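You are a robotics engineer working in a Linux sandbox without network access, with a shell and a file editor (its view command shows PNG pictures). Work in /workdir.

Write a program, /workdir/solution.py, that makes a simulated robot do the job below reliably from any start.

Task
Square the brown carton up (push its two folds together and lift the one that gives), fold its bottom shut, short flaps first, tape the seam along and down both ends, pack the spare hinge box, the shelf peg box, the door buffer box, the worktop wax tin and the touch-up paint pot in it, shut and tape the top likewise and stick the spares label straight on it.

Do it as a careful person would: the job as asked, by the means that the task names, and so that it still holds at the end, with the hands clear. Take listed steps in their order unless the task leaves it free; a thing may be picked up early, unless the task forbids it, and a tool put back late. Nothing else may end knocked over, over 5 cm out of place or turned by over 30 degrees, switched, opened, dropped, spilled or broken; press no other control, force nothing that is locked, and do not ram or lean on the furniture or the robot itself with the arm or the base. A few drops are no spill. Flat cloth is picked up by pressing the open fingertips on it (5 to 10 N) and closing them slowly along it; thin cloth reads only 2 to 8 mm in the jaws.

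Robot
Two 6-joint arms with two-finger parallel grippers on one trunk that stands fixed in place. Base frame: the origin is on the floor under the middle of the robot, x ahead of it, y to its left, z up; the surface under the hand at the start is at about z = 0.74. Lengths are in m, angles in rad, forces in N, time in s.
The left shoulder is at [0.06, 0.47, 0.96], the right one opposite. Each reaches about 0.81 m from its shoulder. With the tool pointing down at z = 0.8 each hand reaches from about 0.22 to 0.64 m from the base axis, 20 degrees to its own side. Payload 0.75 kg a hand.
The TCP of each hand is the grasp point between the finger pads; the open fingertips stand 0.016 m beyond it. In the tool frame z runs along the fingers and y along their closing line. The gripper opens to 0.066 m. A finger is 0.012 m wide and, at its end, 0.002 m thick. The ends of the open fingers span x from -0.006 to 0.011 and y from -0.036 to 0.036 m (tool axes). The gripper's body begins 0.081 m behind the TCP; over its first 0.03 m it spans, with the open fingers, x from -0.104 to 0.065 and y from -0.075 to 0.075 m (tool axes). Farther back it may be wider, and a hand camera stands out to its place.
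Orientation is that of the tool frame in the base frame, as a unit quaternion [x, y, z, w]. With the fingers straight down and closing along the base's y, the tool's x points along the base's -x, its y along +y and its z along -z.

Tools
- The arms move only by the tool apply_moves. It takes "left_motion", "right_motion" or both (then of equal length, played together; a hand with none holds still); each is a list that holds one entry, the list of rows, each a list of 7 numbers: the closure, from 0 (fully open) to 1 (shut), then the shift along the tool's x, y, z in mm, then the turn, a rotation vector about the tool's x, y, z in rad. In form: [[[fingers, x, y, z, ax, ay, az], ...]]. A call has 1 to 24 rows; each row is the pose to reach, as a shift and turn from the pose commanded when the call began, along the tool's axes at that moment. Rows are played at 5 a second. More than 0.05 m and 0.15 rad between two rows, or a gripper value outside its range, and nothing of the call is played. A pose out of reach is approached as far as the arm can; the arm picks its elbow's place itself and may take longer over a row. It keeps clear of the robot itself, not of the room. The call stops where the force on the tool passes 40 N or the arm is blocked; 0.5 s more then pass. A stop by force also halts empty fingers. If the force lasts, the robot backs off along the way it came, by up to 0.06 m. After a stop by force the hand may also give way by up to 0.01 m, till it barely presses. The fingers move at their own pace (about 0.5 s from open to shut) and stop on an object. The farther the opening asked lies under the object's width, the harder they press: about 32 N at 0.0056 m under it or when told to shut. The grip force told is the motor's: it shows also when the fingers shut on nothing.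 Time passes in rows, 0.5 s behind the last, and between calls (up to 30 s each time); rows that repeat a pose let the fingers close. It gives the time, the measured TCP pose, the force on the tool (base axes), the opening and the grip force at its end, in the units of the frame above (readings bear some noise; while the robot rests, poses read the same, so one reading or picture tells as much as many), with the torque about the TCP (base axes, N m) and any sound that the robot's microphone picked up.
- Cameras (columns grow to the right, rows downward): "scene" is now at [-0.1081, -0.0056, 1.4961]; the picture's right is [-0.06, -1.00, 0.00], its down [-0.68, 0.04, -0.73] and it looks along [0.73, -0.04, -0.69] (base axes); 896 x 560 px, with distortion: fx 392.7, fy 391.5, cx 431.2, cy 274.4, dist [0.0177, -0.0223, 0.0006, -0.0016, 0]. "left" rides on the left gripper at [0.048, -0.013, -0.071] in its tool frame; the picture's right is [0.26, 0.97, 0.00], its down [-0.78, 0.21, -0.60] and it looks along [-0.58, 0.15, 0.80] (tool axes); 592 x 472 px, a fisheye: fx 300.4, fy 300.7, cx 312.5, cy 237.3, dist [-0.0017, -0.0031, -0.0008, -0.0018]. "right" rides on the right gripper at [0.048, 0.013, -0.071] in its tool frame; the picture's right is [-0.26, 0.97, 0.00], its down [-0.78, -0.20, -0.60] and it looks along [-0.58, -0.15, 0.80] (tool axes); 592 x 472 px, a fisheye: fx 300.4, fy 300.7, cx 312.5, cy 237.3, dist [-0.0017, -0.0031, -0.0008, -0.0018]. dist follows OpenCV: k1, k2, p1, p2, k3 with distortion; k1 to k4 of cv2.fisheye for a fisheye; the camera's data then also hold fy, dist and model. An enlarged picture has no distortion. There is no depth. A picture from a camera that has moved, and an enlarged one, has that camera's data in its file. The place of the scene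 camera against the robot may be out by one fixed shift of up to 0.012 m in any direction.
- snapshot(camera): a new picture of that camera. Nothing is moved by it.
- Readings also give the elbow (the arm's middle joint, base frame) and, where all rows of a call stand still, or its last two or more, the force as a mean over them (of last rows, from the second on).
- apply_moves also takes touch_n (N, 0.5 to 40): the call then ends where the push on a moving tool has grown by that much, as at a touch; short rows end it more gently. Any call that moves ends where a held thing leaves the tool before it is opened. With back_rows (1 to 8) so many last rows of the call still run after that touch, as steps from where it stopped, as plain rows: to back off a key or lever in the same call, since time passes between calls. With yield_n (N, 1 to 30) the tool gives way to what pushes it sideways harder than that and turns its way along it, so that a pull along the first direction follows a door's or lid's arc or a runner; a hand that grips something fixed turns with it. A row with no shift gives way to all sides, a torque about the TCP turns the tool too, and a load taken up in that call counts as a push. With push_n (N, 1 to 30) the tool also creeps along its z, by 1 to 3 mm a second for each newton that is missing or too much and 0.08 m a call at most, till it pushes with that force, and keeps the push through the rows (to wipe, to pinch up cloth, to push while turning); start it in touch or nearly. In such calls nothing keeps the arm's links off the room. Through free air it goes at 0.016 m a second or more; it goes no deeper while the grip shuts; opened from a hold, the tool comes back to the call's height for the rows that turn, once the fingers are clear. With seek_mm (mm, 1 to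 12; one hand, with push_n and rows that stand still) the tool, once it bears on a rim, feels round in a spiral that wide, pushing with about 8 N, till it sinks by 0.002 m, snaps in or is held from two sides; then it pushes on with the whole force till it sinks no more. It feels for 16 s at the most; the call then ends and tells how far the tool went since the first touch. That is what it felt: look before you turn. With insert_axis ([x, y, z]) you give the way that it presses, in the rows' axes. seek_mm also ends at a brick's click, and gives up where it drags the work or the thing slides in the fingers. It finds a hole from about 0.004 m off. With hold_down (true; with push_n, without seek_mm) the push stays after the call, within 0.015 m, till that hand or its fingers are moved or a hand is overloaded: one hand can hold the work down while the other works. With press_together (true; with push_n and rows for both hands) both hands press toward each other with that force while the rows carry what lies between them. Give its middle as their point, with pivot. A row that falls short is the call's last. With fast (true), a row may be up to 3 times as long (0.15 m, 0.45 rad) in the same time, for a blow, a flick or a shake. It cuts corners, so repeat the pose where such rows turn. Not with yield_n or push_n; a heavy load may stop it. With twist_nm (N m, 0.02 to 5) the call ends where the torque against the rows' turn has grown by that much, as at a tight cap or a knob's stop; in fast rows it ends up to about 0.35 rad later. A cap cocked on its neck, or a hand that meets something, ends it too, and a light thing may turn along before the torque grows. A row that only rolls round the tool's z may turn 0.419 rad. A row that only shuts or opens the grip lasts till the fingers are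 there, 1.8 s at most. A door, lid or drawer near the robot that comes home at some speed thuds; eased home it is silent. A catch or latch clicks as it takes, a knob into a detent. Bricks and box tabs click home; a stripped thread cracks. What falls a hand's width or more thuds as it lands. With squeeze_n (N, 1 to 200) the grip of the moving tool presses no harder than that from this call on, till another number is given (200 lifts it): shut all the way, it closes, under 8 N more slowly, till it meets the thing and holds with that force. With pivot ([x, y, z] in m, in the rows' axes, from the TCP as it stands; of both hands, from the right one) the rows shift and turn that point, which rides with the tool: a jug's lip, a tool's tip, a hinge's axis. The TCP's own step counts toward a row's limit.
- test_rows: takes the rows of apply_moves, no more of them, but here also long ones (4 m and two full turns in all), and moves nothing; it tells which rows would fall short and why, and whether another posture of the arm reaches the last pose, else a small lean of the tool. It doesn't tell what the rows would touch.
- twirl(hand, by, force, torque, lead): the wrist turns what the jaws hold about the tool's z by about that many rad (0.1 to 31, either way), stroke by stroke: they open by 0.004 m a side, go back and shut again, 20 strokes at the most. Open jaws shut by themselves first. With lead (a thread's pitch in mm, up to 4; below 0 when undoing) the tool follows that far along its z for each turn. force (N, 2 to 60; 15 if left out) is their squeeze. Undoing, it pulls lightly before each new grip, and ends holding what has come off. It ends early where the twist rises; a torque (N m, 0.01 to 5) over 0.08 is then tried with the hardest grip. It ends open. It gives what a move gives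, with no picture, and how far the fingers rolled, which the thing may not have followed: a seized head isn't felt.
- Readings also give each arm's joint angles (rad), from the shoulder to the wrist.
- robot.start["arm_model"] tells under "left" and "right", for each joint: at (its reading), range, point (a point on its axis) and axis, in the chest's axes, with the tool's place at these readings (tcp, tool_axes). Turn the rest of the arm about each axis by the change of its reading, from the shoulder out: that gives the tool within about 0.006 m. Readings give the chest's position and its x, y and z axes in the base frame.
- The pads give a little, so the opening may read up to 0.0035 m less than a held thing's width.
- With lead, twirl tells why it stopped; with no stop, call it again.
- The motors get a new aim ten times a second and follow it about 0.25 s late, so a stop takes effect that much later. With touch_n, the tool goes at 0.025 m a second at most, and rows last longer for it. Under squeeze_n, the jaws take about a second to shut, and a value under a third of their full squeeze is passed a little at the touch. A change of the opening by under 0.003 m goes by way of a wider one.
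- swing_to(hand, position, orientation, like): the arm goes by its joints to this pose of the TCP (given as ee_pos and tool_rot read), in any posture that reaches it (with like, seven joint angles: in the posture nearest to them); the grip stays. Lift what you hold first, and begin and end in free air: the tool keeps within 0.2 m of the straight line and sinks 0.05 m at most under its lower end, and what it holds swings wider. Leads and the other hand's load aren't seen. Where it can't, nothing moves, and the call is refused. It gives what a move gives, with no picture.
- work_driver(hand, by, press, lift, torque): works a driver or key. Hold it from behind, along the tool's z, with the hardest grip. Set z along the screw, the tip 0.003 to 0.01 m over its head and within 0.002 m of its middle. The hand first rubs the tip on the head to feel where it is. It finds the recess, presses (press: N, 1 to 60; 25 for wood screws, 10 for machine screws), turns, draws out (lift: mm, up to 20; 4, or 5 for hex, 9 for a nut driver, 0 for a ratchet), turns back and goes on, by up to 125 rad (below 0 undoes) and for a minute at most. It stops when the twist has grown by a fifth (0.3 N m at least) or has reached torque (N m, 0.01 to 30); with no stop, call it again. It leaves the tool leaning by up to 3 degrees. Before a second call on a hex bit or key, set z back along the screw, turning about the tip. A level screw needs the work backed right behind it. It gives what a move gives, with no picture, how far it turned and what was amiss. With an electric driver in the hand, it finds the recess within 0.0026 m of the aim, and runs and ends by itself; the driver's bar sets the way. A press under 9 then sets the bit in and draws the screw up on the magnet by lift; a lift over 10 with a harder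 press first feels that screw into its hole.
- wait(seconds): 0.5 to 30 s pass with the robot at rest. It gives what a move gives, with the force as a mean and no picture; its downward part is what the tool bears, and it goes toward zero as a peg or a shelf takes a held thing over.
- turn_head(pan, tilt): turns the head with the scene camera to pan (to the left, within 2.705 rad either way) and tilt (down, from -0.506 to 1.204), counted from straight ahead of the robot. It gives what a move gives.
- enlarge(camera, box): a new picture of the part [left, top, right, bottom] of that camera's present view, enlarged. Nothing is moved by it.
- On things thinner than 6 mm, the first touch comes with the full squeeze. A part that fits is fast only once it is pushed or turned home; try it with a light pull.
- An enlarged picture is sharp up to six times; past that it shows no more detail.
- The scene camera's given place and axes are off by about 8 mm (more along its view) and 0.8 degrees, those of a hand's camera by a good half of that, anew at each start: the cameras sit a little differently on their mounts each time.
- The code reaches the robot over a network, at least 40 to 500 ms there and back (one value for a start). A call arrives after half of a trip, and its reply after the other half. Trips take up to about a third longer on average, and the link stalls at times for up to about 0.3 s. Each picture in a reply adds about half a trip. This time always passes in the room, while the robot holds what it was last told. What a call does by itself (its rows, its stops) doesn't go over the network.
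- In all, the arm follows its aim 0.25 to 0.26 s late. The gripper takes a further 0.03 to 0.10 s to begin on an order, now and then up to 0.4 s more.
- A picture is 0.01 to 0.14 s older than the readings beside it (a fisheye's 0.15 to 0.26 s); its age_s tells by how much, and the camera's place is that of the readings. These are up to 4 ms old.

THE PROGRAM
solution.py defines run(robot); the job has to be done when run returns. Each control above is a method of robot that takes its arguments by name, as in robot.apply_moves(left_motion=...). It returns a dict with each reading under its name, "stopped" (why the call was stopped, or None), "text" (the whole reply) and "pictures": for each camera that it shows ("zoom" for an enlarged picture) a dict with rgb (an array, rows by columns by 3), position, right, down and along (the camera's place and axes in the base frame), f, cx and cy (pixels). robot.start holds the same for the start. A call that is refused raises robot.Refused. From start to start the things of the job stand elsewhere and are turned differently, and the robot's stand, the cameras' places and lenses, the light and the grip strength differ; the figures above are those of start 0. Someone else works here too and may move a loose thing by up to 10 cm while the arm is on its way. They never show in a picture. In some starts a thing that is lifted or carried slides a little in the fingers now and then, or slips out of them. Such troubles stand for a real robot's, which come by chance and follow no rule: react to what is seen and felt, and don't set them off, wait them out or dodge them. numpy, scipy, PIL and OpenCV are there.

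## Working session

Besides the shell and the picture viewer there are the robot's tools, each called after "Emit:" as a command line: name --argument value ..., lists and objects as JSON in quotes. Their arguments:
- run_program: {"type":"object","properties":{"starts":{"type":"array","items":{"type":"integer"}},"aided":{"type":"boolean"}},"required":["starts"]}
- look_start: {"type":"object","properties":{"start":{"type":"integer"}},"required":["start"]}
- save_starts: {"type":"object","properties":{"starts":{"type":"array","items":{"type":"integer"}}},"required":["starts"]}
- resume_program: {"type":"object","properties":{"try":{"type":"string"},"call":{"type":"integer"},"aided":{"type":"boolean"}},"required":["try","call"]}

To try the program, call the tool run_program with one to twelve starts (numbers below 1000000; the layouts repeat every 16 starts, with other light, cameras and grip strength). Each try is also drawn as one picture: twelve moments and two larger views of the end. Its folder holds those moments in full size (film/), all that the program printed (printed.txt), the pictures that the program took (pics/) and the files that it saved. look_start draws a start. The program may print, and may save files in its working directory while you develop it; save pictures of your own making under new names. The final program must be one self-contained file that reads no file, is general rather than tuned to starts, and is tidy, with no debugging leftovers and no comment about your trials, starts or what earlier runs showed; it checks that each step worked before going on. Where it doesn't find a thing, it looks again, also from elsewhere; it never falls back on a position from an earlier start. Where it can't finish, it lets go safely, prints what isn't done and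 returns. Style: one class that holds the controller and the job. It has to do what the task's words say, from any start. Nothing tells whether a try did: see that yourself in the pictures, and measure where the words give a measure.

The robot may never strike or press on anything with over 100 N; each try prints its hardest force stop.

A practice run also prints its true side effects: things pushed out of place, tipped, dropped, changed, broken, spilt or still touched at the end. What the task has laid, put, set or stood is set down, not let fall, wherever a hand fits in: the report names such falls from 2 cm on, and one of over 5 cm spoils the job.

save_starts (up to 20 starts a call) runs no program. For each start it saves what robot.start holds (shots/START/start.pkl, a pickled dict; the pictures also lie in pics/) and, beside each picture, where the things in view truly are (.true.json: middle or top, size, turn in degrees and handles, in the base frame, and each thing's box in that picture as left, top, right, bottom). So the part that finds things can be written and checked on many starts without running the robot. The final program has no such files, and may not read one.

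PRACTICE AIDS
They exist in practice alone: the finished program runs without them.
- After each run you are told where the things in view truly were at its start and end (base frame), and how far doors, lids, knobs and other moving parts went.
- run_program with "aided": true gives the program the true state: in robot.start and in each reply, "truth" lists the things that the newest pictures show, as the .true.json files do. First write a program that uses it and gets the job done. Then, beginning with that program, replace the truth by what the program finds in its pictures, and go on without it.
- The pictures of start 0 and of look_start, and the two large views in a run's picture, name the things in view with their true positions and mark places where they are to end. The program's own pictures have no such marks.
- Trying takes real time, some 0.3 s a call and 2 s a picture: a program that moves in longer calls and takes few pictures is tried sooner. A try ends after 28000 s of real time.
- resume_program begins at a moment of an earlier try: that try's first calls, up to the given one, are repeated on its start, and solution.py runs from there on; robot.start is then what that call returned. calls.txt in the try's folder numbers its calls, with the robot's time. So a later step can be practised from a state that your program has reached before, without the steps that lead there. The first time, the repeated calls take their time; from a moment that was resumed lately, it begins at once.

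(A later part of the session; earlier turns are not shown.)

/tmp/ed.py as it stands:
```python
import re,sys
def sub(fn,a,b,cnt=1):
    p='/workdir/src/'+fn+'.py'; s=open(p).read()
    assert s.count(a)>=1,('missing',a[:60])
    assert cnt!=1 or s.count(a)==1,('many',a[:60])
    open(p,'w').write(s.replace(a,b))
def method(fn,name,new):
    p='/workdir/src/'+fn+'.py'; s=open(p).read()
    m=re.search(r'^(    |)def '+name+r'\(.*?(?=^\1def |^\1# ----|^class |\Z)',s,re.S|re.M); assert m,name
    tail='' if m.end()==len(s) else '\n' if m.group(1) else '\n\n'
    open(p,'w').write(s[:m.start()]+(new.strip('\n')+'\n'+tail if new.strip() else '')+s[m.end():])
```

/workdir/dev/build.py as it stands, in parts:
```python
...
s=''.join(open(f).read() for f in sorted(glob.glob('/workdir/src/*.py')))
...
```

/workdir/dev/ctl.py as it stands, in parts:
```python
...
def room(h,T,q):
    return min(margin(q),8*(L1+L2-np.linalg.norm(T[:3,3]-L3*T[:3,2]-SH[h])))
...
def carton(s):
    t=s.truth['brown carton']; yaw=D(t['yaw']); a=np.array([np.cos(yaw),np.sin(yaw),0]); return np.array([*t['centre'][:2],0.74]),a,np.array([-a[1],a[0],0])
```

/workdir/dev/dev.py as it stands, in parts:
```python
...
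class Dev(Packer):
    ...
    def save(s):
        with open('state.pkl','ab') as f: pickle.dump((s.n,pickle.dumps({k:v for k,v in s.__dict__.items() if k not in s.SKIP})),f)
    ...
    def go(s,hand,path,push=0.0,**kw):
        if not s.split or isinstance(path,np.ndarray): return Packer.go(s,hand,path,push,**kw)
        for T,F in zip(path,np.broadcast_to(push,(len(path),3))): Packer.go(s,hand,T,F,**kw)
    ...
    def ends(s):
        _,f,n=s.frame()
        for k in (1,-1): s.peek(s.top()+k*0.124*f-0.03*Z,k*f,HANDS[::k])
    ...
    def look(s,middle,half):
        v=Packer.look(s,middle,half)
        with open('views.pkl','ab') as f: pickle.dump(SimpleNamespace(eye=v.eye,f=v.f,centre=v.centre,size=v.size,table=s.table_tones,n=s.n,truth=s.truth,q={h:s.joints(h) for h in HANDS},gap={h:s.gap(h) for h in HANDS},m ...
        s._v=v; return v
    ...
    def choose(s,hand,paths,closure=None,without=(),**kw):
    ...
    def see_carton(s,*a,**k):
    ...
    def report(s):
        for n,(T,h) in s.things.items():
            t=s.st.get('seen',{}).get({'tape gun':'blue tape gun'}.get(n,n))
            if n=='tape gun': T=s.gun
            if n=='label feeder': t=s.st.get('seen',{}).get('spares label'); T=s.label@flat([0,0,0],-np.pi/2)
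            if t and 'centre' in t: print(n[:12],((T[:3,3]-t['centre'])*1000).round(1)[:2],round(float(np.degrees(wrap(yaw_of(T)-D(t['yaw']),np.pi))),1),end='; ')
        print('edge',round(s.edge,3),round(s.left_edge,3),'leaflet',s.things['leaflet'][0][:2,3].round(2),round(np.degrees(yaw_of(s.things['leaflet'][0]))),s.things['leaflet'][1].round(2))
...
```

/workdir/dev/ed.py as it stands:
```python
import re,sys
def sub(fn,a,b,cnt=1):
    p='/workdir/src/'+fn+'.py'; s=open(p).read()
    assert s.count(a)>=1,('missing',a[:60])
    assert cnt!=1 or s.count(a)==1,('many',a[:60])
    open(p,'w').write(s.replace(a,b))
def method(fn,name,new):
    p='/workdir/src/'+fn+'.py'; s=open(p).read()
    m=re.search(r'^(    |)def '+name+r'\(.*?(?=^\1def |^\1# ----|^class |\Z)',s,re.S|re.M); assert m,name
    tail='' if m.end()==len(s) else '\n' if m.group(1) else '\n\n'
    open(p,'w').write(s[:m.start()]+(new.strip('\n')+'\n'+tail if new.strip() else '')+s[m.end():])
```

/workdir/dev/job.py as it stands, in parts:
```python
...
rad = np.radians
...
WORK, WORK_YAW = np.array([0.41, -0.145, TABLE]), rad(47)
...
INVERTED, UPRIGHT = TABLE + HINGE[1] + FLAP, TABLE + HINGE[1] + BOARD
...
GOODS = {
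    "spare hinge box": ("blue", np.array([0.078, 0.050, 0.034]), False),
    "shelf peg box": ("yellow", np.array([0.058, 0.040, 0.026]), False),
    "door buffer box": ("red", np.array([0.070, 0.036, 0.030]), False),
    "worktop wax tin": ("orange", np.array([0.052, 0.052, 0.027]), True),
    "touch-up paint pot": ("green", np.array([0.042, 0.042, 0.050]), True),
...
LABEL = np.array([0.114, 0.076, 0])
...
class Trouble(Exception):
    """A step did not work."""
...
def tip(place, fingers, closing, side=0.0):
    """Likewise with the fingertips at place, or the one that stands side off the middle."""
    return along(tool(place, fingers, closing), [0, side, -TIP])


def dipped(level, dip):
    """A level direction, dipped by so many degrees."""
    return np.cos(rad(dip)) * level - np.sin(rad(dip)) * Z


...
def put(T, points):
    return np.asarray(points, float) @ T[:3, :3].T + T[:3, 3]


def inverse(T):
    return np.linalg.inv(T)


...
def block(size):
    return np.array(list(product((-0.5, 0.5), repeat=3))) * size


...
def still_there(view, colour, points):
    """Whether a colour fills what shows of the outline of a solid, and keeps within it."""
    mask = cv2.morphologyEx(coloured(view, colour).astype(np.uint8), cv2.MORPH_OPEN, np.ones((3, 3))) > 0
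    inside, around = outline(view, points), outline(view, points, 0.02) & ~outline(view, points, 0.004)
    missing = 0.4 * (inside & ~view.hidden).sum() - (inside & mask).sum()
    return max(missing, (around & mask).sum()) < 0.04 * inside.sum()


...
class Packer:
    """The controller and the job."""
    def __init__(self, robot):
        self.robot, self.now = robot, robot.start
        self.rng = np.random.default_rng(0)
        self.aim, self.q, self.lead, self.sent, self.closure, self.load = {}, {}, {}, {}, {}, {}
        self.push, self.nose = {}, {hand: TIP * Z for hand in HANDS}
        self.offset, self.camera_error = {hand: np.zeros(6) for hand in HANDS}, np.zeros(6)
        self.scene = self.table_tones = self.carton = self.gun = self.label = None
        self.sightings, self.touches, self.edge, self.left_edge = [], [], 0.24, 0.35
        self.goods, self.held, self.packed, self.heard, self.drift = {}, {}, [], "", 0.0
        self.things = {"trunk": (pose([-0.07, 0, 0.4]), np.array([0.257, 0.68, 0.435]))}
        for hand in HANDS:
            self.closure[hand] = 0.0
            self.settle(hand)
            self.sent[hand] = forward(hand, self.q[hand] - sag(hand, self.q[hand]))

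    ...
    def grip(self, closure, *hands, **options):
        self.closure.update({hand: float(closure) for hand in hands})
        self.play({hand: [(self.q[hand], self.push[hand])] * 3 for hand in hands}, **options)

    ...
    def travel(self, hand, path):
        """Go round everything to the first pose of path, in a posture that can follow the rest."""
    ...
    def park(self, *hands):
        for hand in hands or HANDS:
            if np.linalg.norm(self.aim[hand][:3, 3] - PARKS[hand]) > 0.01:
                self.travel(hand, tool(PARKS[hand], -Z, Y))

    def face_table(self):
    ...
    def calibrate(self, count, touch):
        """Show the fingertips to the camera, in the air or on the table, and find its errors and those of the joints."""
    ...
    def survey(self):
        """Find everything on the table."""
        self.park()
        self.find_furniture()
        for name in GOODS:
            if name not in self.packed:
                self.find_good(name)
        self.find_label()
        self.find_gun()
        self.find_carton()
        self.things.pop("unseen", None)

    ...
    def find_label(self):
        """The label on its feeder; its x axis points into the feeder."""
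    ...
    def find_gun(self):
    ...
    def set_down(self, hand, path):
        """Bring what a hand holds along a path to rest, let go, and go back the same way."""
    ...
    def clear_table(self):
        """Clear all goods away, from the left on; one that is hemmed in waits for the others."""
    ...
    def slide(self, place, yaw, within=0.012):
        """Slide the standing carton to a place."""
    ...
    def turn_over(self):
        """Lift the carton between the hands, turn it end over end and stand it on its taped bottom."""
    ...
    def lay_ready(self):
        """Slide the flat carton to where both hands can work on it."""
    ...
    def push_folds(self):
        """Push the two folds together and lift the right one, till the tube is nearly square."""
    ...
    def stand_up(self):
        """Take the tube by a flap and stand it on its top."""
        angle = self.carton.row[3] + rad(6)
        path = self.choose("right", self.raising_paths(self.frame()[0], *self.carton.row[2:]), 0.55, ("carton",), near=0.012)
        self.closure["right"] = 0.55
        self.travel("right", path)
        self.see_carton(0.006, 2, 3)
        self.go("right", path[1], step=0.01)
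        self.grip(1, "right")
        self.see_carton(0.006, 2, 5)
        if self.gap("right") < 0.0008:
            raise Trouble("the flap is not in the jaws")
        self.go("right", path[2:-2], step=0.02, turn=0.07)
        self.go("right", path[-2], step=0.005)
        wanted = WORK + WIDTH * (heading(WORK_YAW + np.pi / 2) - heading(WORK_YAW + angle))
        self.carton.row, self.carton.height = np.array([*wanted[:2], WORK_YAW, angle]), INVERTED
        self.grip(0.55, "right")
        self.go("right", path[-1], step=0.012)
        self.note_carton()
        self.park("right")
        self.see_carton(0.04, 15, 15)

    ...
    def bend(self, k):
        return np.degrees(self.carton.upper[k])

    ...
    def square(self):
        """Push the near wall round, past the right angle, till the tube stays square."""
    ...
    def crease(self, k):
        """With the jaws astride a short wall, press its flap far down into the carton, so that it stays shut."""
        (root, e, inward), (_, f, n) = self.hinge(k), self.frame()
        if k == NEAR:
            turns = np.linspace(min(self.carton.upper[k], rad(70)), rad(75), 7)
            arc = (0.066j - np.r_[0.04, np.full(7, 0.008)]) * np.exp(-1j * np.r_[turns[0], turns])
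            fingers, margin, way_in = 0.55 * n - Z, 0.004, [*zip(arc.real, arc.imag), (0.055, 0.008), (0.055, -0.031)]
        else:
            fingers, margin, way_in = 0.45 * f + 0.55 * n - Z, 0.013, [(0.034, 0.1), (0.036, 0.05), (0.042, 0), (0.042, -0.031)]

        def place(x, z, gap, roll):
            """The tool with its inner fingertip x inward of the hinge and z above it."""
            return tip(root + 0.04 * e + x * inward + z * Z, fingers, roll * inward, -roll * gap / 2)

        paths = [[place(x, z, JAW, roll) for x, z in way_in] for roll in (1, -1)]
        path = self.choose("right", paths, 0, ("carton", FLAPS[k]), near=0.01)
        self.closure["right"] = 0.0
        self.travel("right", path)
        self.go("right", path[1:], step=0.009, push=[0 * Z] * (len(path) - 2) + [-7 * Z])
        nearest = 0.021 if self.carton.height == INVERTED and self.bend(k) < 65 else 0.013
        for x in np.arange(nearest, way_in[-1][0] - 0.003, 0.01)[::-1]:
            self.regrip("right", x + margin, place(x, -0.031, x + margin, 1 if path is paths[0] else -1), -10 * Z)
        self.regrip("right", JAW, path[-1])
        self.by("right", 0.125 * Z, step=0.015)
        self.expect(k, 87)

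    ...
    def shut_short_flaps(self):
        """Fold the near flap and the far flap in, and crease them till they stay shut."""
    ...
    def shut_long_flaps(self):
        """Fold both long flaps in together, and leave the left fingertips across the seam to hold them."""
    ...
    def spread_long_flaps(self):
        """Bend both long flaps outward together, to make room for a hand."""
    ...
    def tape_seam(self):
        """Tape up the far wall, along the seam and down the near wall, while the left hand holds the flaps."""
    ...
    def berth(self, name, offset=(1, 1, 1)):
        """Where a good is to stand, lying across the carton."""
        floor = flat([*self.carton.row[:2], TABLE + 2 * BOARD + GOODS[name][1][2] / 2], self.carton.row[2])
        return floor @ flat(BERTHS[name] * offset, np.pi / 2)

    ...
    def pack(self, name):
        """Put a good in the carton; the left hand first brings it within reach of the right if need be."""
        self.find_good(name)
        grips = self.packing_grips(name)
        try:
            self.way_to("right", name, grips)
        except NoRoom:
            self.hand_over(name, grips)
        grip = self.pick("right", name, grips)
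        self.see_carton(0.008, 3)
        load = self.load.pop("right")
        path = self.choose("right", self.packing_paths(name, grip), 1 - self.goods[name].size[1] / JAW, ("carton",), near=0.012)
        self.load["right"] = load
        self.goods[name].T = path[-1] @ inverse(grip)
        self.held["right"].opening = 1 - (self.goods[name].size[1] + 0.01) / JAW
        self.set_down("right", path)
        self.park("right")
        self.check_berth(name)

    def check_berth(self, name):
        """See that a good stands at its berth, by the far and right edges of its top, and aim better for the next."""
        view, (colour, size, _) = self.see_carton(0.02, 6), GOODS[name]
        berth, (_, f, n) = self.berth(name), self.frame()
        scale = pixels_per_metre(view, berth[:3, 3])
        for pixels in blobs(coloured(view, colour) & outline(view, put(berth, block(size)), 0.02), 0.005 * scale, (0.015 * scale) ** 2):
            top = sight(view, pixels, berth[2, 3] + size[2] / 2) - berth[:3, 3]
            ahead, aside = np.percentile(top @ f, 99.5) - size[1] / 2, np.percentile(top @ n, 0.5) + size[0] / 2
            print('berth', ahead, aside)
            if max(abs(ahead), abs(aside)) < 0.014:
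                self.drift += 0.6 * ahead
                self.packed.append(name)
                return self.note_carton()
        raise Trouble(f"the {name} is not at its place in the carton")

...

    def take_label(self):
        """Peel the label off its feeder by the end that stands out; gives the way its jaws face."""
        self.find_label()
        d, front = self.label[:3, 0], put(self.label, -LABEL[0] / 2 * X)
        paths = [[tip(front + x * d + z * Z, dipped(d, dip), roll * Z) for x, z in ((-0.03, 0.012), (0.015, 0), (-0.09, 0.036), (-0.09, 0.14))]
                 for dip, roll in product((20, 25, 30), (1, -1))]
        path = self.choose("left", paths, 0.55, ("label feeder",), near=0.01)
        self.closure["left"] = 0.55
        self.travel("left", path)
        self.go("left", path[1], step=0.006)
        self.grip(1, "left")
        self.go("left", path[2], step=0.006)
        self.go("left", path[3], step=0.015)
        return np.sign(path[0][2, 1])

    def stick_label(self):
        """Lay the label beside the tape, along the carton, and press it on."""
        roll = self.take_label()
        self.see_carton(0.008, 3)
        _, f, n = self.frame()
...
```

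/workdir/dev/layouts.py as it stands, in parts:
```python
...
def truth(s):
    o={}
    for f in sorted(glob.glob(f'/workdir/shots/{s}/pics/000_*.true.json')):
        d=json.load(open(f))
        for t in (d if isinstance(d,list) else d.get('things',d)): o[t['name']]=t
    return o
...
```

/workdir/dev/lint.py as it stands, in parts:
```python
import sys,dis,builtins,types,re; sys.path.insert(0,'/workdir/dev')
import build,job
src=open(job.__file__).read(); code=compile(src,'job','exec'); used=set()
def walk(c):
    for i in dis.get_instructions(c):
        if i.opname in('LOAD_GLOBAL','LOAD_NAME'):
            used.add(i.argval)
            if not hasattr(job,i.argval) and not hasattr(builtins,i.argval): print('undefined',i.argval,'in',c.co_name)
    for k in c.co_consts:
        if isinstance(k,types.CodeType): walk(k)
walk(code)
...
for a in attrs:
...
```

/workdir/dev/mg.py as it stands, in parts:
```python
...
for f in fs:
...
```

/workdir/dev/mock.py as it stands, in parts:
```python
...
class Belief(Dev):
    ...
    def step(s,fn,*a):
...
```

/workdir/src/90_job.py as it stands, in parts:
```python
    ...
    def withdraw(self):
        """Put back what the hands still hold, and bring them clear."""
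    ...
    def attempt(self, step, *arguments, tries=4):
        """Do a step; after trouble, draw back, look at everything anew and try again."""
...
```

```bash
cd /workdir; python3 dev/mg.py last -7: 3 520; head -12 runs/115_start13/printed.txt
```

```text
/workdir/runs/115_start13 7
[478] C 0.373 -0.195 8 91 f0.36 e0,-1,0 wNone t90 |1/- -45/- -2/- -56/-47
[500] C 0.372 -0.194 8 91 f0.30 e0,0,-0 w88.7 t90 |1/0 -45/-42 -2/-0 -56/-
[509] C 0.373 -0.195 8 91 f0.33 e1,-1,0 wNone t90 |1/- -45/- -2/- -56/-47
berth -0.0015605590509460143 0.0038704819814168803
== pack [509]
{'spare hinge box': (array([ 0.003, -0.002, -0.   ]), 0)}
[532] C 0.372 -0.194 8 91 f0.33 e0,-0,0 w88.7 t90 |1/0 -45/-42 -2/-0 -56/-
[540] C 0.373 -0.195 8 91 f0.34 e1,-1,0 wNone t90 |1/- -45/- -2/- -56/-47
berth -0.00012284923566128342 -0.0041050660136268576
== pack [540]
{'shelf peg box': (array([-0.004, -0.002, -0.   ]), 0)}
[563] C 0.372 -0.193 8 91 f0.30 e0,1,-0 w88.7 t90 |1/0 -45/-42 -2/-0 -56/-
```

View /workdir/tmp/m.png

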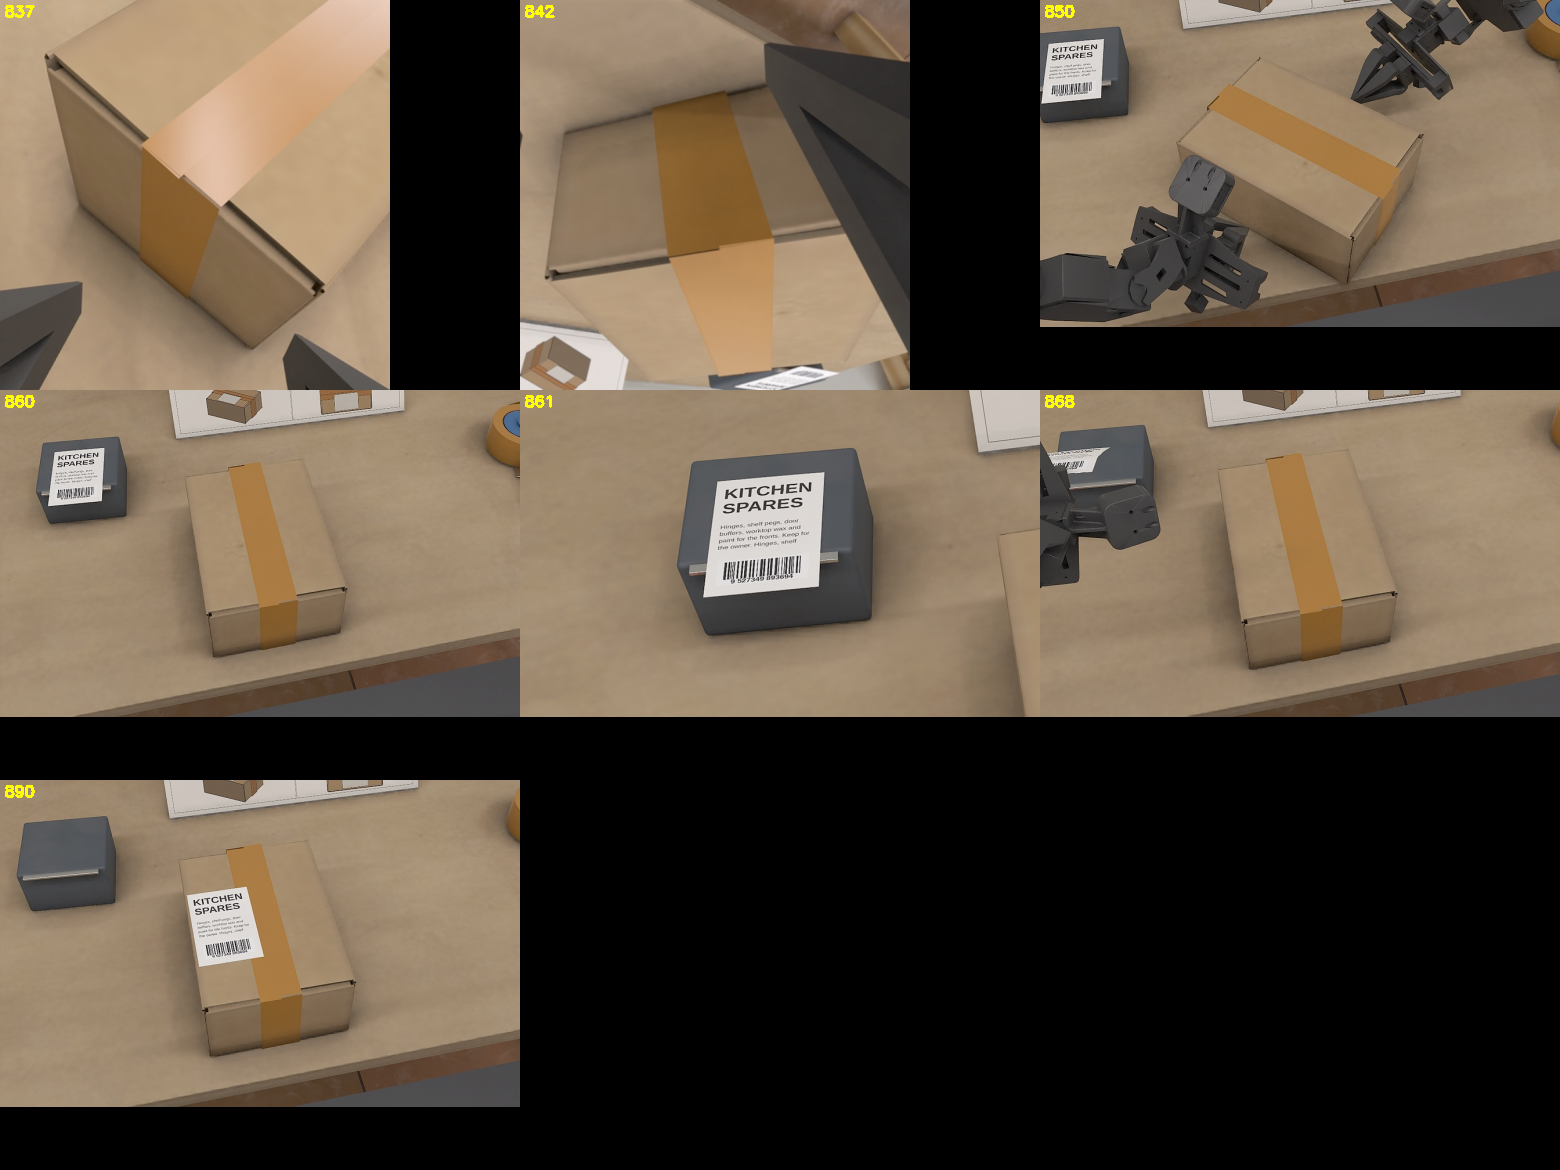

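```bash
cd /workdir; python3 - <<'E'
import sys; sys.path.insert(0,'dev')
from ed import *
sub('80_pack',"            print('berth', ahead, aside)\n","")
sub('70_flaps','0.021 if self.carton.height == INVERTED and self.bend(k) < 65 else 0.013','0.019 if self.bend(k) < 65 else 0.012')
sub('80_pack','''        self.set_down("right", path)
        self.park("right")
        self.check''','''        self.travel("right", path)
        self.see_carton(0.006, 2)
        self.set_down("right", path)
        self.park("right")
        self.check''')
method('80_pack','take_label','''
    def take_label(self):
        """Peel the label off its feeder by the end that stands out; gives the way its jaws face."""
        self.find_label()
        d, front = self.label[:3, 0], put(self.label, -LABEL[0] / 2 * X)
        paths = [[tip(front + x * d + z * Z, dipped(d, dip), roll * Z) for x, z in ((-0.03, 0.012), (0.015, 0), (-0.09, 0.036), (-0.09, 0.14))]
                 for dip, roll in product((20, 25, 30), (1, -1))]
        path = self.choose("left", paths, 0.55, ("label feeder",), near=0.01)
        self.closure["left"] = 0.55
        self.travel("left", path)
        if not still_there(self.look(front, 0.16), "white", put(self.label, block(LABEL))):
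            raise Trouble("the label has moved")
        self.go("left", path[1], step=0.006)
        self.grip(1, "left")
        self.go("left", path[2], step=0.006)
        self.go("left", path[3], step=0.015)
        self.label = None
        return np.sign(path[0][2, 1])
''')
sub('40_eyes','''        self.find_label()
        self.find_gun()''','''        if len(self.packed) < len(GOODS):
            self.find_label()
        self.find_gun()''')
sub('80_pack','''        self.label = None
''','')
open('src/90_job.py','a').write('''
    def get_ready(self):
        """Learn the errors of the arms and the camera, find everything and make room."""
        self.face_table()
        self.calibrate(12, False)
        self.survey()
        self.attempt(self.calibrate, 3, True)
        self.survey()
        self.clear_table()
        self.attempt(self.calibrate, 3, True)
        self.survey()

    def open_carton(self):
        if self.carton.height is None:
            if self.carton.row[3] < rad(8):
                self.lay_ready()
            if self.carton.row[3] < rad(32):
                self.push_folds()
            self.stand_up()
        self.square()

    def shut_and_tape(self):
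        self.slide(WORK, WORK_YAW)
        self.shut_short_flaps()
        self.slide(WORK, WORK_YAW)
        self.shut_long_flaps()
        self.tape_seam()

    def stand_upright(self):
        self.slide((max(0.4, self.edge + 0.11), -0.19), rad(10))
        if self.carton.height == INVERTED:
            self.turn_over()
        self.spread_long_flaps()

    def label_carton(self):
        self.slide((0.42, -0.12), 0)
        self.stick_label()

    def work(self):
        """Do the whole job, or tell what is left of it."""
        plan = [("squaring the carton up", self.open_carton), ("shutting and taping its bottom", self.shut_and_tape),
                ("standing it upright", self.stand_upright), *[(f"packing the {name}", self.pack, name) for name in GOODS],
                ("shutting and taping its top", self.shut_and_tape), ("sticking the label on", self.label_carton)]
        try:
            self.get_ready()
            while plan:
                self.attempt(*plan[0][1:])
                del plan[0]
            print("The carton is packed, taped and labelled.")
        except Trouble as trouble:
            with suppress(Trouble):
                self.withdraw()
            print(f"Stopped because {trouble}. Not done: {', '.join(step[0] for step in plan)}.")


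def run(robot):
    Packer(robot).work()
''')
E
cat dev/build.py; cat >> dev/dev.py <<'E'

def full(robot,resume=None,fn=None):
    """whole job; details to log.txt, only troubles printed"""
    import builtins,traceback,dev
    log=open('log.txt','w',buffering=1); s=Dev(robot,resume); t0=time.time(); real=builtins.print
    def quiet(*a,**k): real(*a,**k,file=log)
    def loud(*a,**k):
        e=sys.exc_info()[1]; where=[] if e is None else [f'{t.name}:{t.lineno}' for t in traceback.extract_tb(e.__traceback__) if t.name not in('attempt','work','wrapped','call','play','check_move','move','go')][:5]
        for f in (log,sys.stdout): real(f'[{s.n}]',*[str(x).split(' Not done')[0][:130] for x in a],*where,file=f)
    dev.print=quiet; job.print=loud
    for name in 'survey clear_table clear_away lay_ready push_folds stand_up square slide shut_short_flaps shut_long_flaps take_gun see_gun tape_seam turn_over spread_long_flaps pack take_label stick_label'.split():
        def wrapped(self,*a,_f=getattr(Packer,name),_n=name):
            r=_f(self,*a); self.save(); quiet(f'== {_n} {a[0] if _n in("pack","clear_away") else ""} [{self.n}] {time.time()-t0:.0f}s')
            if _n=='survey': self.report()
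            if _n=='tape_seam':
                real(f'[{self.n}] tape',self.heard.replace('heard:','|').replace('rip, ','r').replace('rip','r'))
                if Dev.peeks: self.ends(); self.save()
            if _n=='pack' and a[0] in self.truth: quiet((inverse(self.berth(a[0]))@np.r_[self.truth[a[0]]['centre'],1]*1000).round()[:3],self.truth[a[0]].get('tilt'),round(self.drift,4))
            return r
        wrapped.__name__=name; setattr(Dev,name,wrapped)
    try: (fn or Packer.work)(s)
    except Exception: real(f'[{s.n}]',traceback.format_exc()[-700:])
    s.look(WORK+0.05*Z,0.3); real(f'{time.time()-t0:.0f}s real')
Dev.peeks=True
E
cat > solution.py <<'E'
import sys; sys.path.insert(0,'/workdir/dev')
from dev import *
def run(robot):
    full(robot)
E
python3 dev/build.py; python3 dev/lint.py; df -h /workdir | tail -1; du -sh runs
```

```text
"""joins src/*.py into dev/job.py"""
import glob
s=''.join(open(f).read() for f in sorted(glob.glob('/workdir/src/*.py')))
open('/workdir/dev/job.py','w').write(s.rstrip()+'\n')
/dev/vda        252G  3.6G   78G   5% /
2.1G	runs
```

Emit:
run_program --starts '[0,1,2,3,13]' --aided true

```text
start 0: the program ran to its end; ended at 617 s after 264 calls; force stops 0; side effects: none; picture: runs/116_start0/film.png
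truly, at the start (base frame, m): brown carton middle [0.421, -0.212, 0.742], turned -76.0 degrees; spare hinge box middle [0.295, 0.156, 0.757], turned -90.0 degrees; brown carton inside top [0.378, -0.223, 0.828], turned -76.0 degrees; shelf peg box middle [0.295, 0.047, 0.753], turned -54.0 degrees; door buffer box middle [0.447, 0.244, 0.755], turned 159.0 degrees; worktop wax tin middle [0.436, -0.006, 0.753], turned -93.0 degrees; touch-up paint pot middle [0.519, -0.026, 0.765], turned 159.0 degrees; spares label middle [0.45, 0.124, 0.815], turned -86.0 degrees; label feeder middle [0.476, 0.126, 0.777], turned -86.0 degrees; brown carton left bottom flap middle [0.325, -0.199, 0.749], turned to 0.0 degrees (shut 90.0, open 0.0); brown carton front bottom flap middle [0.33, -0.234, 0.742], turned to 0.0 degrees (shut 90.0, open 0.0); brown carton left wall middle [0.413, -0.178, 0.749], turned to 2.0 degrees (shut 90.0, open 0.0); brown carton back bottom flap middle [0.371, -0.399, 0.752], turned to 0.0 degrees (shut 90.0, open 0.0); brown carton back wall middle [0.462, -0.377, 0.752], turned to 178.0 degrees (shut 90.0, open 0.0); brown carton left top flap middle [0.5, -0.156, 0.749], turned to 0.0 degrees (shut 90.0, open 0.0); brown carton front top flap middle [0.512, -0.189, 0.742], turned to 0.0 degrees (shut 90.0, open 0.0)
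truly, at the end (base frame, m): brown carton middle [0.446, -0.193, 0.742], turned -76.0 degrees; spare hinge box middle [0.295, 0.156, 0.757], turned -90.0 degrees; brown carton inside top [0.403, -0.204, 0.828], turned -76.0 degrees; shelf peg box middle [0.279, 0.291, 0.753], turned -135.0 degrees; door buffer box middle [0.447, 0.244, 0.755], turned 159.0 degrees; worktop wax tin middle [0.6, 0.253, 0.753], turned -94.0 degrees; touch-up paint pot middle [0.467, 0.354, 0.765], turned 136.0 degrees; spares label middle [0.45, 0.124, 0.815], turned -86.0 degrees; blue tape gun middle [0.482, -0.564, 0.769], turned 14.0 degrees; brown carton right bottom flap middle [0.396, -0.362, 0.822], turned to 0.4 degrees (shut 90.0, open 0.0)
truly, parts that move: brown carton left bottom flap turns from 90 (shut) to 0 (open) degrees: 0 at the start, 0 to 0 on the way, 0 at the end; brown carton front bottom flap turns from 90 (shut) to 0 (open) degrees: 0 at the start, 0 to 0.5 on the way, 0.5 at the end; brown carton left wall turns from 90 (shut) to 0 (open) degrees: 2 at the start, 2 to 122.3 on the way, 68.8 at the end; brown carton back bottom flap turns from 90 (shut) to 0 (open) degrees: 0 at the start, 0 to 0 on the way, 0 at the end; brown carton back wall turns from 90 (shut) to 0 (open) degrees: 178 at the start, 57.7 to 178 on the way, 111.2 at the end; brown carton left top flap turns from 90 (shut) to 0 (open) degrees: 0 at the start, 0 to 0 on the way, 0 at the end; brown carton front top flap turns from 90 (shut) to 0 (open) degrees: 0 at the start, 0 to 0.3 on the way, 0.3 at the end; brown carton back top flap turns from 90 (shut) to 0 (open) degrees: 0 at the start, 0 to 0 on the way, 0 at the end
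[250] open_carton: the carton is not as it should be open_carton:1899 push_folds:1387 see_carton:133 see_carton:1193
[263] Stopped because the carton is not as it should be. survey:941 find_carton:1204 see_carton:133 see_carton:1193
518s real

start 1: the program ran to its end; ended at 323 s after 193 calls; force stops 0; side effects: none; picture: runs/116_start1/film.png
truly, at the start (base frame, m): brown carton middle [0.379, -0.102, 0.742], turned -75.0 degrees; spare hinge box middle [0.35, 0.371, 0.757], turned 17.0 degrees; brown carton inside top [0.336, -0.114, 0.828], turned -75.0 degrees; shelf peg box middle [0.368, 0.247, 0.753], turned -36.0 degrees; door buffer box middle [0.486, 0.3, 0.755], turned -93.0 degrees; worktop wax tin middle [0.5, 0.181, 0.753], turned 59.0 degrees; touch-up paint pot middle [0.395, 0.136, 0.765], turned 145.0 degrees; spares label middle [0.627, 0.195, 0.815], turned -118.0 degrees; brown carton left bottom flap middle [0.283, -0.091, 0.749], turned to 0.0 degrees (shut 90.0, open 0.0); brown carton left wall middle [0.37, -0.068, 0.749], turned to 2.0 degrees (shut 90.0, open 0.0); brown carton front bottom flap middle [0.288, -0.126, 0.742], turned to 0.0 degrees (shut 90.0, open 0.0); brown carton left top flap middle [0.457, -0.046, 0.749], turned to 0.0 degrees (shut 90.0, open 0.0); brown carton front top flap middle [0.47, -0.078, 0.742], turned to 0.0 degrees (shut 90.0, open 0.0); brown carton back bottom flap middle [0.331, -0.29, 0.752], turned to 0.0 degrees (shut 90.0, open 0.0); brown carton back wall middle [0.422, -0.267, 0.752], turned to 178.0 degrees (shut 90.0, open 0.0); brown carton back top flap middle [0.513, -0.243, 0.752], turned to 0.0 degrees (shut 90.0, open 0.0)
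truly, at the end (base frame, m): brown carton middle [0.361, -0.167, 0.742], turned -48.0 degrees; spare hinge box middle [0.35, 0.371, 0.757], turned 17.0 degrees; brown carton inside top [0.328, -0.196, 0.829], turned -48.0 degrees; shelf peg box middle [0.368, 0.247, 0.753], turned -36.0 degrees; door buffer box middle [0.486, 0.3, 0.755], turned -93.0 degrees; worktop wax tin middle [0.5, 0.181, 0.753], turned 59.0 degrees; touch-up paint pot middle [0.395, 0.136, 0.765], turned 145.0 degrees; spares label middle [0.627, 0.195, 0.815], turned -118.0 degrees
truly, parts that move: brown carton left bottom flap turns from 90 (shut) to 0 (open) degrees: 0 at the start, 0 to 0 on the way, 0 at the end; brown carton left wall turns from 90 (shut) to 0 (open) degrees: 2 at the start, 2 to 2 on the way, 2 at the end; brown carton front bottom flap turns from 90 (shut) to 0 (open) degrees: 0 at the start, 0 to 0 on the way, 0 at the end; brown carton left top flap turns from 90 (shut) to 0 (open) degrees: 0 at the start, 0 to 0.4 on the way, 0.4 at the end; brown carton front top flap turns from 90 (shut) to 0 (open) degrees: 0 at the start, -0.1 to 0 on the way, -0 at the end; brown carton back bottom flap turns from 90 (shut) to 0 (open) degrees: 0 at the start, 0 to 0 on the way, 0 at the end; brown carton back wall turns from 90 (shut) to 0 (open) degrees: 178 at the start, 178 to 178 on the way, 178 at the end; brown carton back top flap turns from 90 (shut) to 0 (open) degrees: 0 at the start, 0 to 0 on the way, 0 at the end
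[179] open_carton: the carton is not as it should be open_carton:1897 lay_ready:1360 see_carton:133 see_carton:1193
[192] Stopped because the carton is not as it should be. survey:941 find_carton:1204 see_carton:133 see_carton:1193
293s real

start 2: the program ran to its end; ended at 658 s after 341 calls; force stops 0; side effects: none; picture: runs/116_start2/film.png
truly, at the start (base frame, m): brown carton middle [0.461, -0.145, 0.742], turned -110.0 degrees; spare hinge box middle [0.365, 0.274, 0.757], turned -45.0 degrees; brown carton inside top [0.419, -0.13, 0.828], turned -110.0 degrees; shelf peg box middle [0.388, 0.171, 0.753], turned -84.0 degrees; door buffer box middle [0.464, 0.251, 0.755], turned 50.0 degrees; worktop wax tin middle [0.502, 0.109, 0.753], turned 61.0 degrees; touch-up paint pot middle [0.355, 0.075, 0.765], turned -42.0 degrees; spares label middle [0.651, 0.125, 0.815], turned -62.0 degrees; brown carton left bottom flap middle [0.388, -0.082, 0.749], turned to 0.0 degrees (shut 90.0, open 0.0); brown carton front bottom flap middle [0.373, -0.113, 0.742], turned to 0.0 degrees (shut 90.0, open 0.0); brown carton back bottom flap middle [0.316, -0.273, 0.752], turned to 0.0 degrees (shut 90.0, open 0.0); brown carton left wall middle [0.473, -0.112, 0.749], turned to 2.0 degrees (shut 90.0, open 0.0); brown carton back wall middle [0.404, -0.305, 0.752], turned to 178.0 degrees (shut 90.0, open 0.0); label feeder middle [0.673, 0.137, 0.777], turned -62.0 degrees; brown carton left top flap middle [0.558, -0.142, 0.749], turned to 0.0 degrees (shut 90.0, open 0.0); brown carton front top flap middle [0.55, -0.176, 0.742], turned to 0.0 degrees (shut 90.0, open 0.0)
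truly, at the end (base frame, m): brown carton middle [0.378, 0.018, 0.876], turned -137.0 degrees; spare hinge box middle [0.365, 0.274, 0.757], turned -45.0 degrees; brown carton inside top [0.437, -0.046, 0.921], turned -137.0 degrees; shelf peg box middle [0.388, 0.171, 0.753], turned -84.0 degrees; door buffer box middle [0.464, 0.251, 0.755], turned 50.0 degrees; worktop wax tin middle [0.599, 0.268, 0.753], turned 48.0 degrees; touch-up paint pot middle [0.437, 0.367, 0.765], turned 16.0 degrees; spares label middle [0.651, 0.125, 0.815], turned -62.0 degrees
truly, parts that move: brown carton left bottom flap turns from 90 (shut) to 0 (open) degrees: 0 at the start, -4.2 to 1.6 on the way, 0.5 at the end; brown carton front bottom flap turns from 90 (shut) to 0 (open) degrees: 0 at the start, -2.9 to 1.5 on the way, 1.3 at the end; brown carton back bottom flap turns from 90 (shut) to 0 (open) degrees: 0 at the start, 0 to 0 on the way, 0 at the end; brown carton left wall turns from 90 (shut) to 0 (open) degrees: 2 at the start, 2 to 118.1 on the way, 99.3 at the end; brown carton back wall turns from 90 (shut) to 0 (open) degrees: 178 at the start, 45 to 178 on the way, 80.7 at the end; brown carton left top flap turns from 90 (shut) to 0 (open) degrees: 0 at the start, 0 to 0 on the way, 0 at the end; brown carton front top flap turns from 90 (shut) to 0 (open) degrees: 0 at the start, 0 to 2.1 on the way, 0.2 at the end; brown carton right bottom flap turns from 90 (shut) to 0 (open) degrees: -0 at the start, -0 to 6 on the way, 0.7 at the end
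[319] open_carton: the carton is not as it should be open_carton:1901 square:1490 see_carton:133 see_carton:1193
[340] Stopped because the label feeder is not to be seen. survey:939 find_label:1014 search:984
591s real

start 3: the program ran to its end; ended at 423 s after 251 calls; force stops 0; side effects: none; picture: runs/116_start3/film.png
truly, at the start (base frame, m): brown carton middle [0.446, -0.131, 0.742], turned -95.0 degrees; spare hinge box middle [0.383, 0.174, 0.757], turned -34.0 degrees; brown carton inside top [0.402, -0.126, 0.828], turned -95.0 degrees; shelf peg box middle [0.367, 0.077, 0.753], turned 166.0 degrees; door buffer box middle [0.536, 0.276, 0.755], turned 175.0 degrees; worktop wax tin middle [0.608, 0.039, 0.753], turned 162.0 degrees; touch-up paint pot middle [0.581, 0.171, 0.765], turned 164.0 degrees; spares label middle [0.675, 0.196, 0.815], turned -68.0 degrees; brown carton left bottom flap middle [0.36, -0.087, 0.749], turned to 0.0 degrees (shut 90.0, open 0.0); brown carton front bottom flap middle [0.353, -0.122, 0.742], turned to 0.0 degrees (shut 90.0, open 0.0); brown carton left wall middle [0.45, -0.096, 0.749], turned to 2.0 degrees (shut 90.0, open 0.0); brown carton back bottom flap middle [0.337, -0.291, 0.752], turned to 0.0 degrees (shut 90.0, open 0.0); brown carton back wall middle [0.431, -0.3, 0.752], turned to 178.0 degrees (shut 90.0, open 0.0); brown carton left top flap middle [0.539, -0.104, 0.749], turned to 0.0 degrees (shut 90.0, open 0.0); brown carton right bottom flap middle [0.338, -0.326, 0.745], turned to -0.0 degrees (shut 90.0, open 0.0); brown carton front top flap middle [0.54, -0.139, 0.742], turned to 0.0 degrees (shut 90.0, open 0.0)
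truly, at the end (base frame, m): brown carton middle [0.446, -0.131, 0.742], turned -95.0 degrees; spare hinge box middle [0.383, 0.174, 0.757], turned -34.0 degrees; brown carton inside top [0.402, -0.126, 0.828], turned -95.0 degrees; shelf peg box middle [0.363, 0.311, 0.753], turned 180.0 degrees; door buffer box middle [0.536, 0.276, 0.755], turned 175.0 degrees; worktop wax tin middle [0.617, 0.065, 0.753], turned 156.0 degrees; touch-up paint pot middle [0.581, 0.171, 0.765], turned 164.0 degrees; spares label middle [0.675, 0.196, 0.815], turned -68.0 degrees
truly, parts that move: brown carton left bottom flap turns from 90 (shut) to 0 (open) degrees: 0 at the start, 0 to 0 on the way, 0 at the end; brown carton front bottom flap turns from 90 (shut) to 0 (open) degrees: 0 at the start, 0 to 0 on the way, 0 at the end; brown carton left wall turns from 90 (shut) to 0 (open) degrees: 2 at the start, 2 to 2 on the way, 2 at the end; brown carton back bottom flap turns from 90 (shut) to 0 (open) degrees: 0 at the start, 0 to 0 on the way, 0 at the end; brown carton back wall turns from 90 (shut) to 0 (open) degrees: 178 at the start, 178 to 178 on the way, 178 at the end; brown carton left top flap turns from 90 (shut) to 0 (open) degrees: 0 at the start, 0 to 0 on the way, 0 at the end; brown carton right bottom flap turns from 90 (shut) to 0 (open) degrees: -0 at the start, -0 to -0 on the way, -0 at the end; brown carton front top flap turns from 90 (shut) to 0 (open) degrees: 0 at the start, 0 to 0 on the way, 0 at the end
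[173] clear_away: the fingers came down on the worktop wax tin clear_away:1142 shift_good:1100 pick:1066
[197] clear_away: a move fell short: stopped in row 9 (left hand): the held thing left the tool; the commanded pose is now the measured  clear_away:1142 shift_good:1108 set_down:1080 travel:790 pass_through:810
[220] clear_away: the fingers came down on the worktop wax tin clear_away:1142 shift_good:1100 pick:1066
[242] clear_away: the fingers came down on the worktop wax tin clear_away:1142 shift_good:1100 pick:1066
[250] Stopped because the fingers came down on the worktop wax tin. get_ready:1890 clear_table:1152 clear_away:1142 shift_good:1100 pick:1066
367s real

start 13: the program ran to its end; ended at 712 s after 347 calls; force stops 0; side effects: none; picture: runs/116_start13/film.png
truly, at the start (base frame, m): brown carton middle [0.487, -0.142, 0.742], turned -112.0 degrees; spare hinge box middle [0.392, 0.192, 0.757], turned 100.0 degrees; brown carton inside top [0.445, -0.126, 0.828], turned -112.0 degrees; shelf peg box middle [0.338, 0.027, 0.753], turned -52.0 degrees; door buffer box middle [0.494, 0.179, 0.755], turned -62.0 degrees; worktop wax tin middle [0.37, 0.286, 0.753], turned -118.0 degrees; touch-up paint pot middle [0.48, 0.069, 0.765], turned -167.0 degrees; spares label middle [0.609, 0.121, 0.815], turned -94.0 degrees; brown carton left bottom flap middle [0.416, -0.076, 0.749], turned to 0.0 degrees (shut 90.0, open 0.0); brown carton front bottom flap middle [0.399, -0.107, 0.742], turned to 0.0 degrees (shut 90.0, open 0.0); brown carton back bottom flap middle [0.337, -0.265, 0.752], turned to 0.0 degrees (shut 90.0, open 0.0); brown carton left wall middle [0.499, -0.109, 0.749], turned to 2.0 degrees (shut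 90.0, open 0.0); label feeder middle [0.635, 0.119, 0.777], turned -94.0 degrees; brown carton back wall middle [0.424, -0.3, 0.752], turned to 178.0 degrees (shut 90.0, open 0.0); brown carton left top flap middle [0.583, -0.143, 0.749], turned to 0.0 degrees (shut 90.0, open 0.0); brown carton front top flap middle [0.574, -0.177, 0.742], turned to 0.0 degrees (shut 90.0, open 0.0)
truly, at the end (base frame, m): brown carton middle [0.366, -0.074, 0.876], turned -131.0 degrees; spare hinge box middle [0.392, 0.192, 0.757], turned 100.0 degrees; brown carton inside top [0.432, -0.13, 0.921], turned -131.0 degrees; shelf peg box middle [0.479, 0.333, 0.753], turned -135.0 degrees; door buffer box middle [0.494, 0.179, 0.755], turned -62.0 degrees; worktop wax tin middle [0.37, 0.286, 0.753], turned -118.0 degrees; touch-up paint pot middle [0.58, 0.271, 0.765], turned -169.0 degrees; spares label middle [0.609, 0.121, 0.815], turned -94.0 degrees; brown carton right bottom flap middle [0.321, -0.245, 0.966], turned to 1.3 degrees (shut 90.0, open 0.0)
truly, parts that move: brown carton left bottom flap turns from 90 (shut) to 0 (open) degrees: 0 at the start, 0 to 0.1 on the way, 0.1 at the end; brown carton front bottom flap turns from 90 (shut) to 0 (open) degrees: 0 at the start, -2.8 to 0.1 on the way, -0.2 at the end; brown carton back bottom flap turns from 90 (shut) to 0 (open) degrees: 0 at the start, -0.6 to 0 on the way, -0.6 at the end; brown carton left wall turns from 90 (shut) to 0 (open) degrees: 2 at the start, 2 to 97.7 on the way, 63.1 at the end; brown carton back wall turns from 90 (shut) to 0 (open) degrees: 178 at the start, 45 to 178 on the way, 116.9 at the end; brown carton left top flap turns from 90 (shut) to 0 (open) degrees: 0 at the start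, -0.2 to 0 on the way, -0.2 at the end; brown carton front top flap turns from 90 (shut) to 0 (open) degrees: 0 at the start, 0 to 2.8 on the way, 0 at the end; brown carton back top flap turns from 90 (shut) to 0 (open) degrees: 0 at the start, 0 to 1.2 on the way, 0.7 at the end
[333] shut_and_tape: the carton is not as it should be shut_and_tape:1904 slide:1248 see_carton:133 see_carton:1193
[346] Stopped because the carton is not as it should be. survey:941 find_carton:1204 see_carton:133 see_carton:1193
608s real
```

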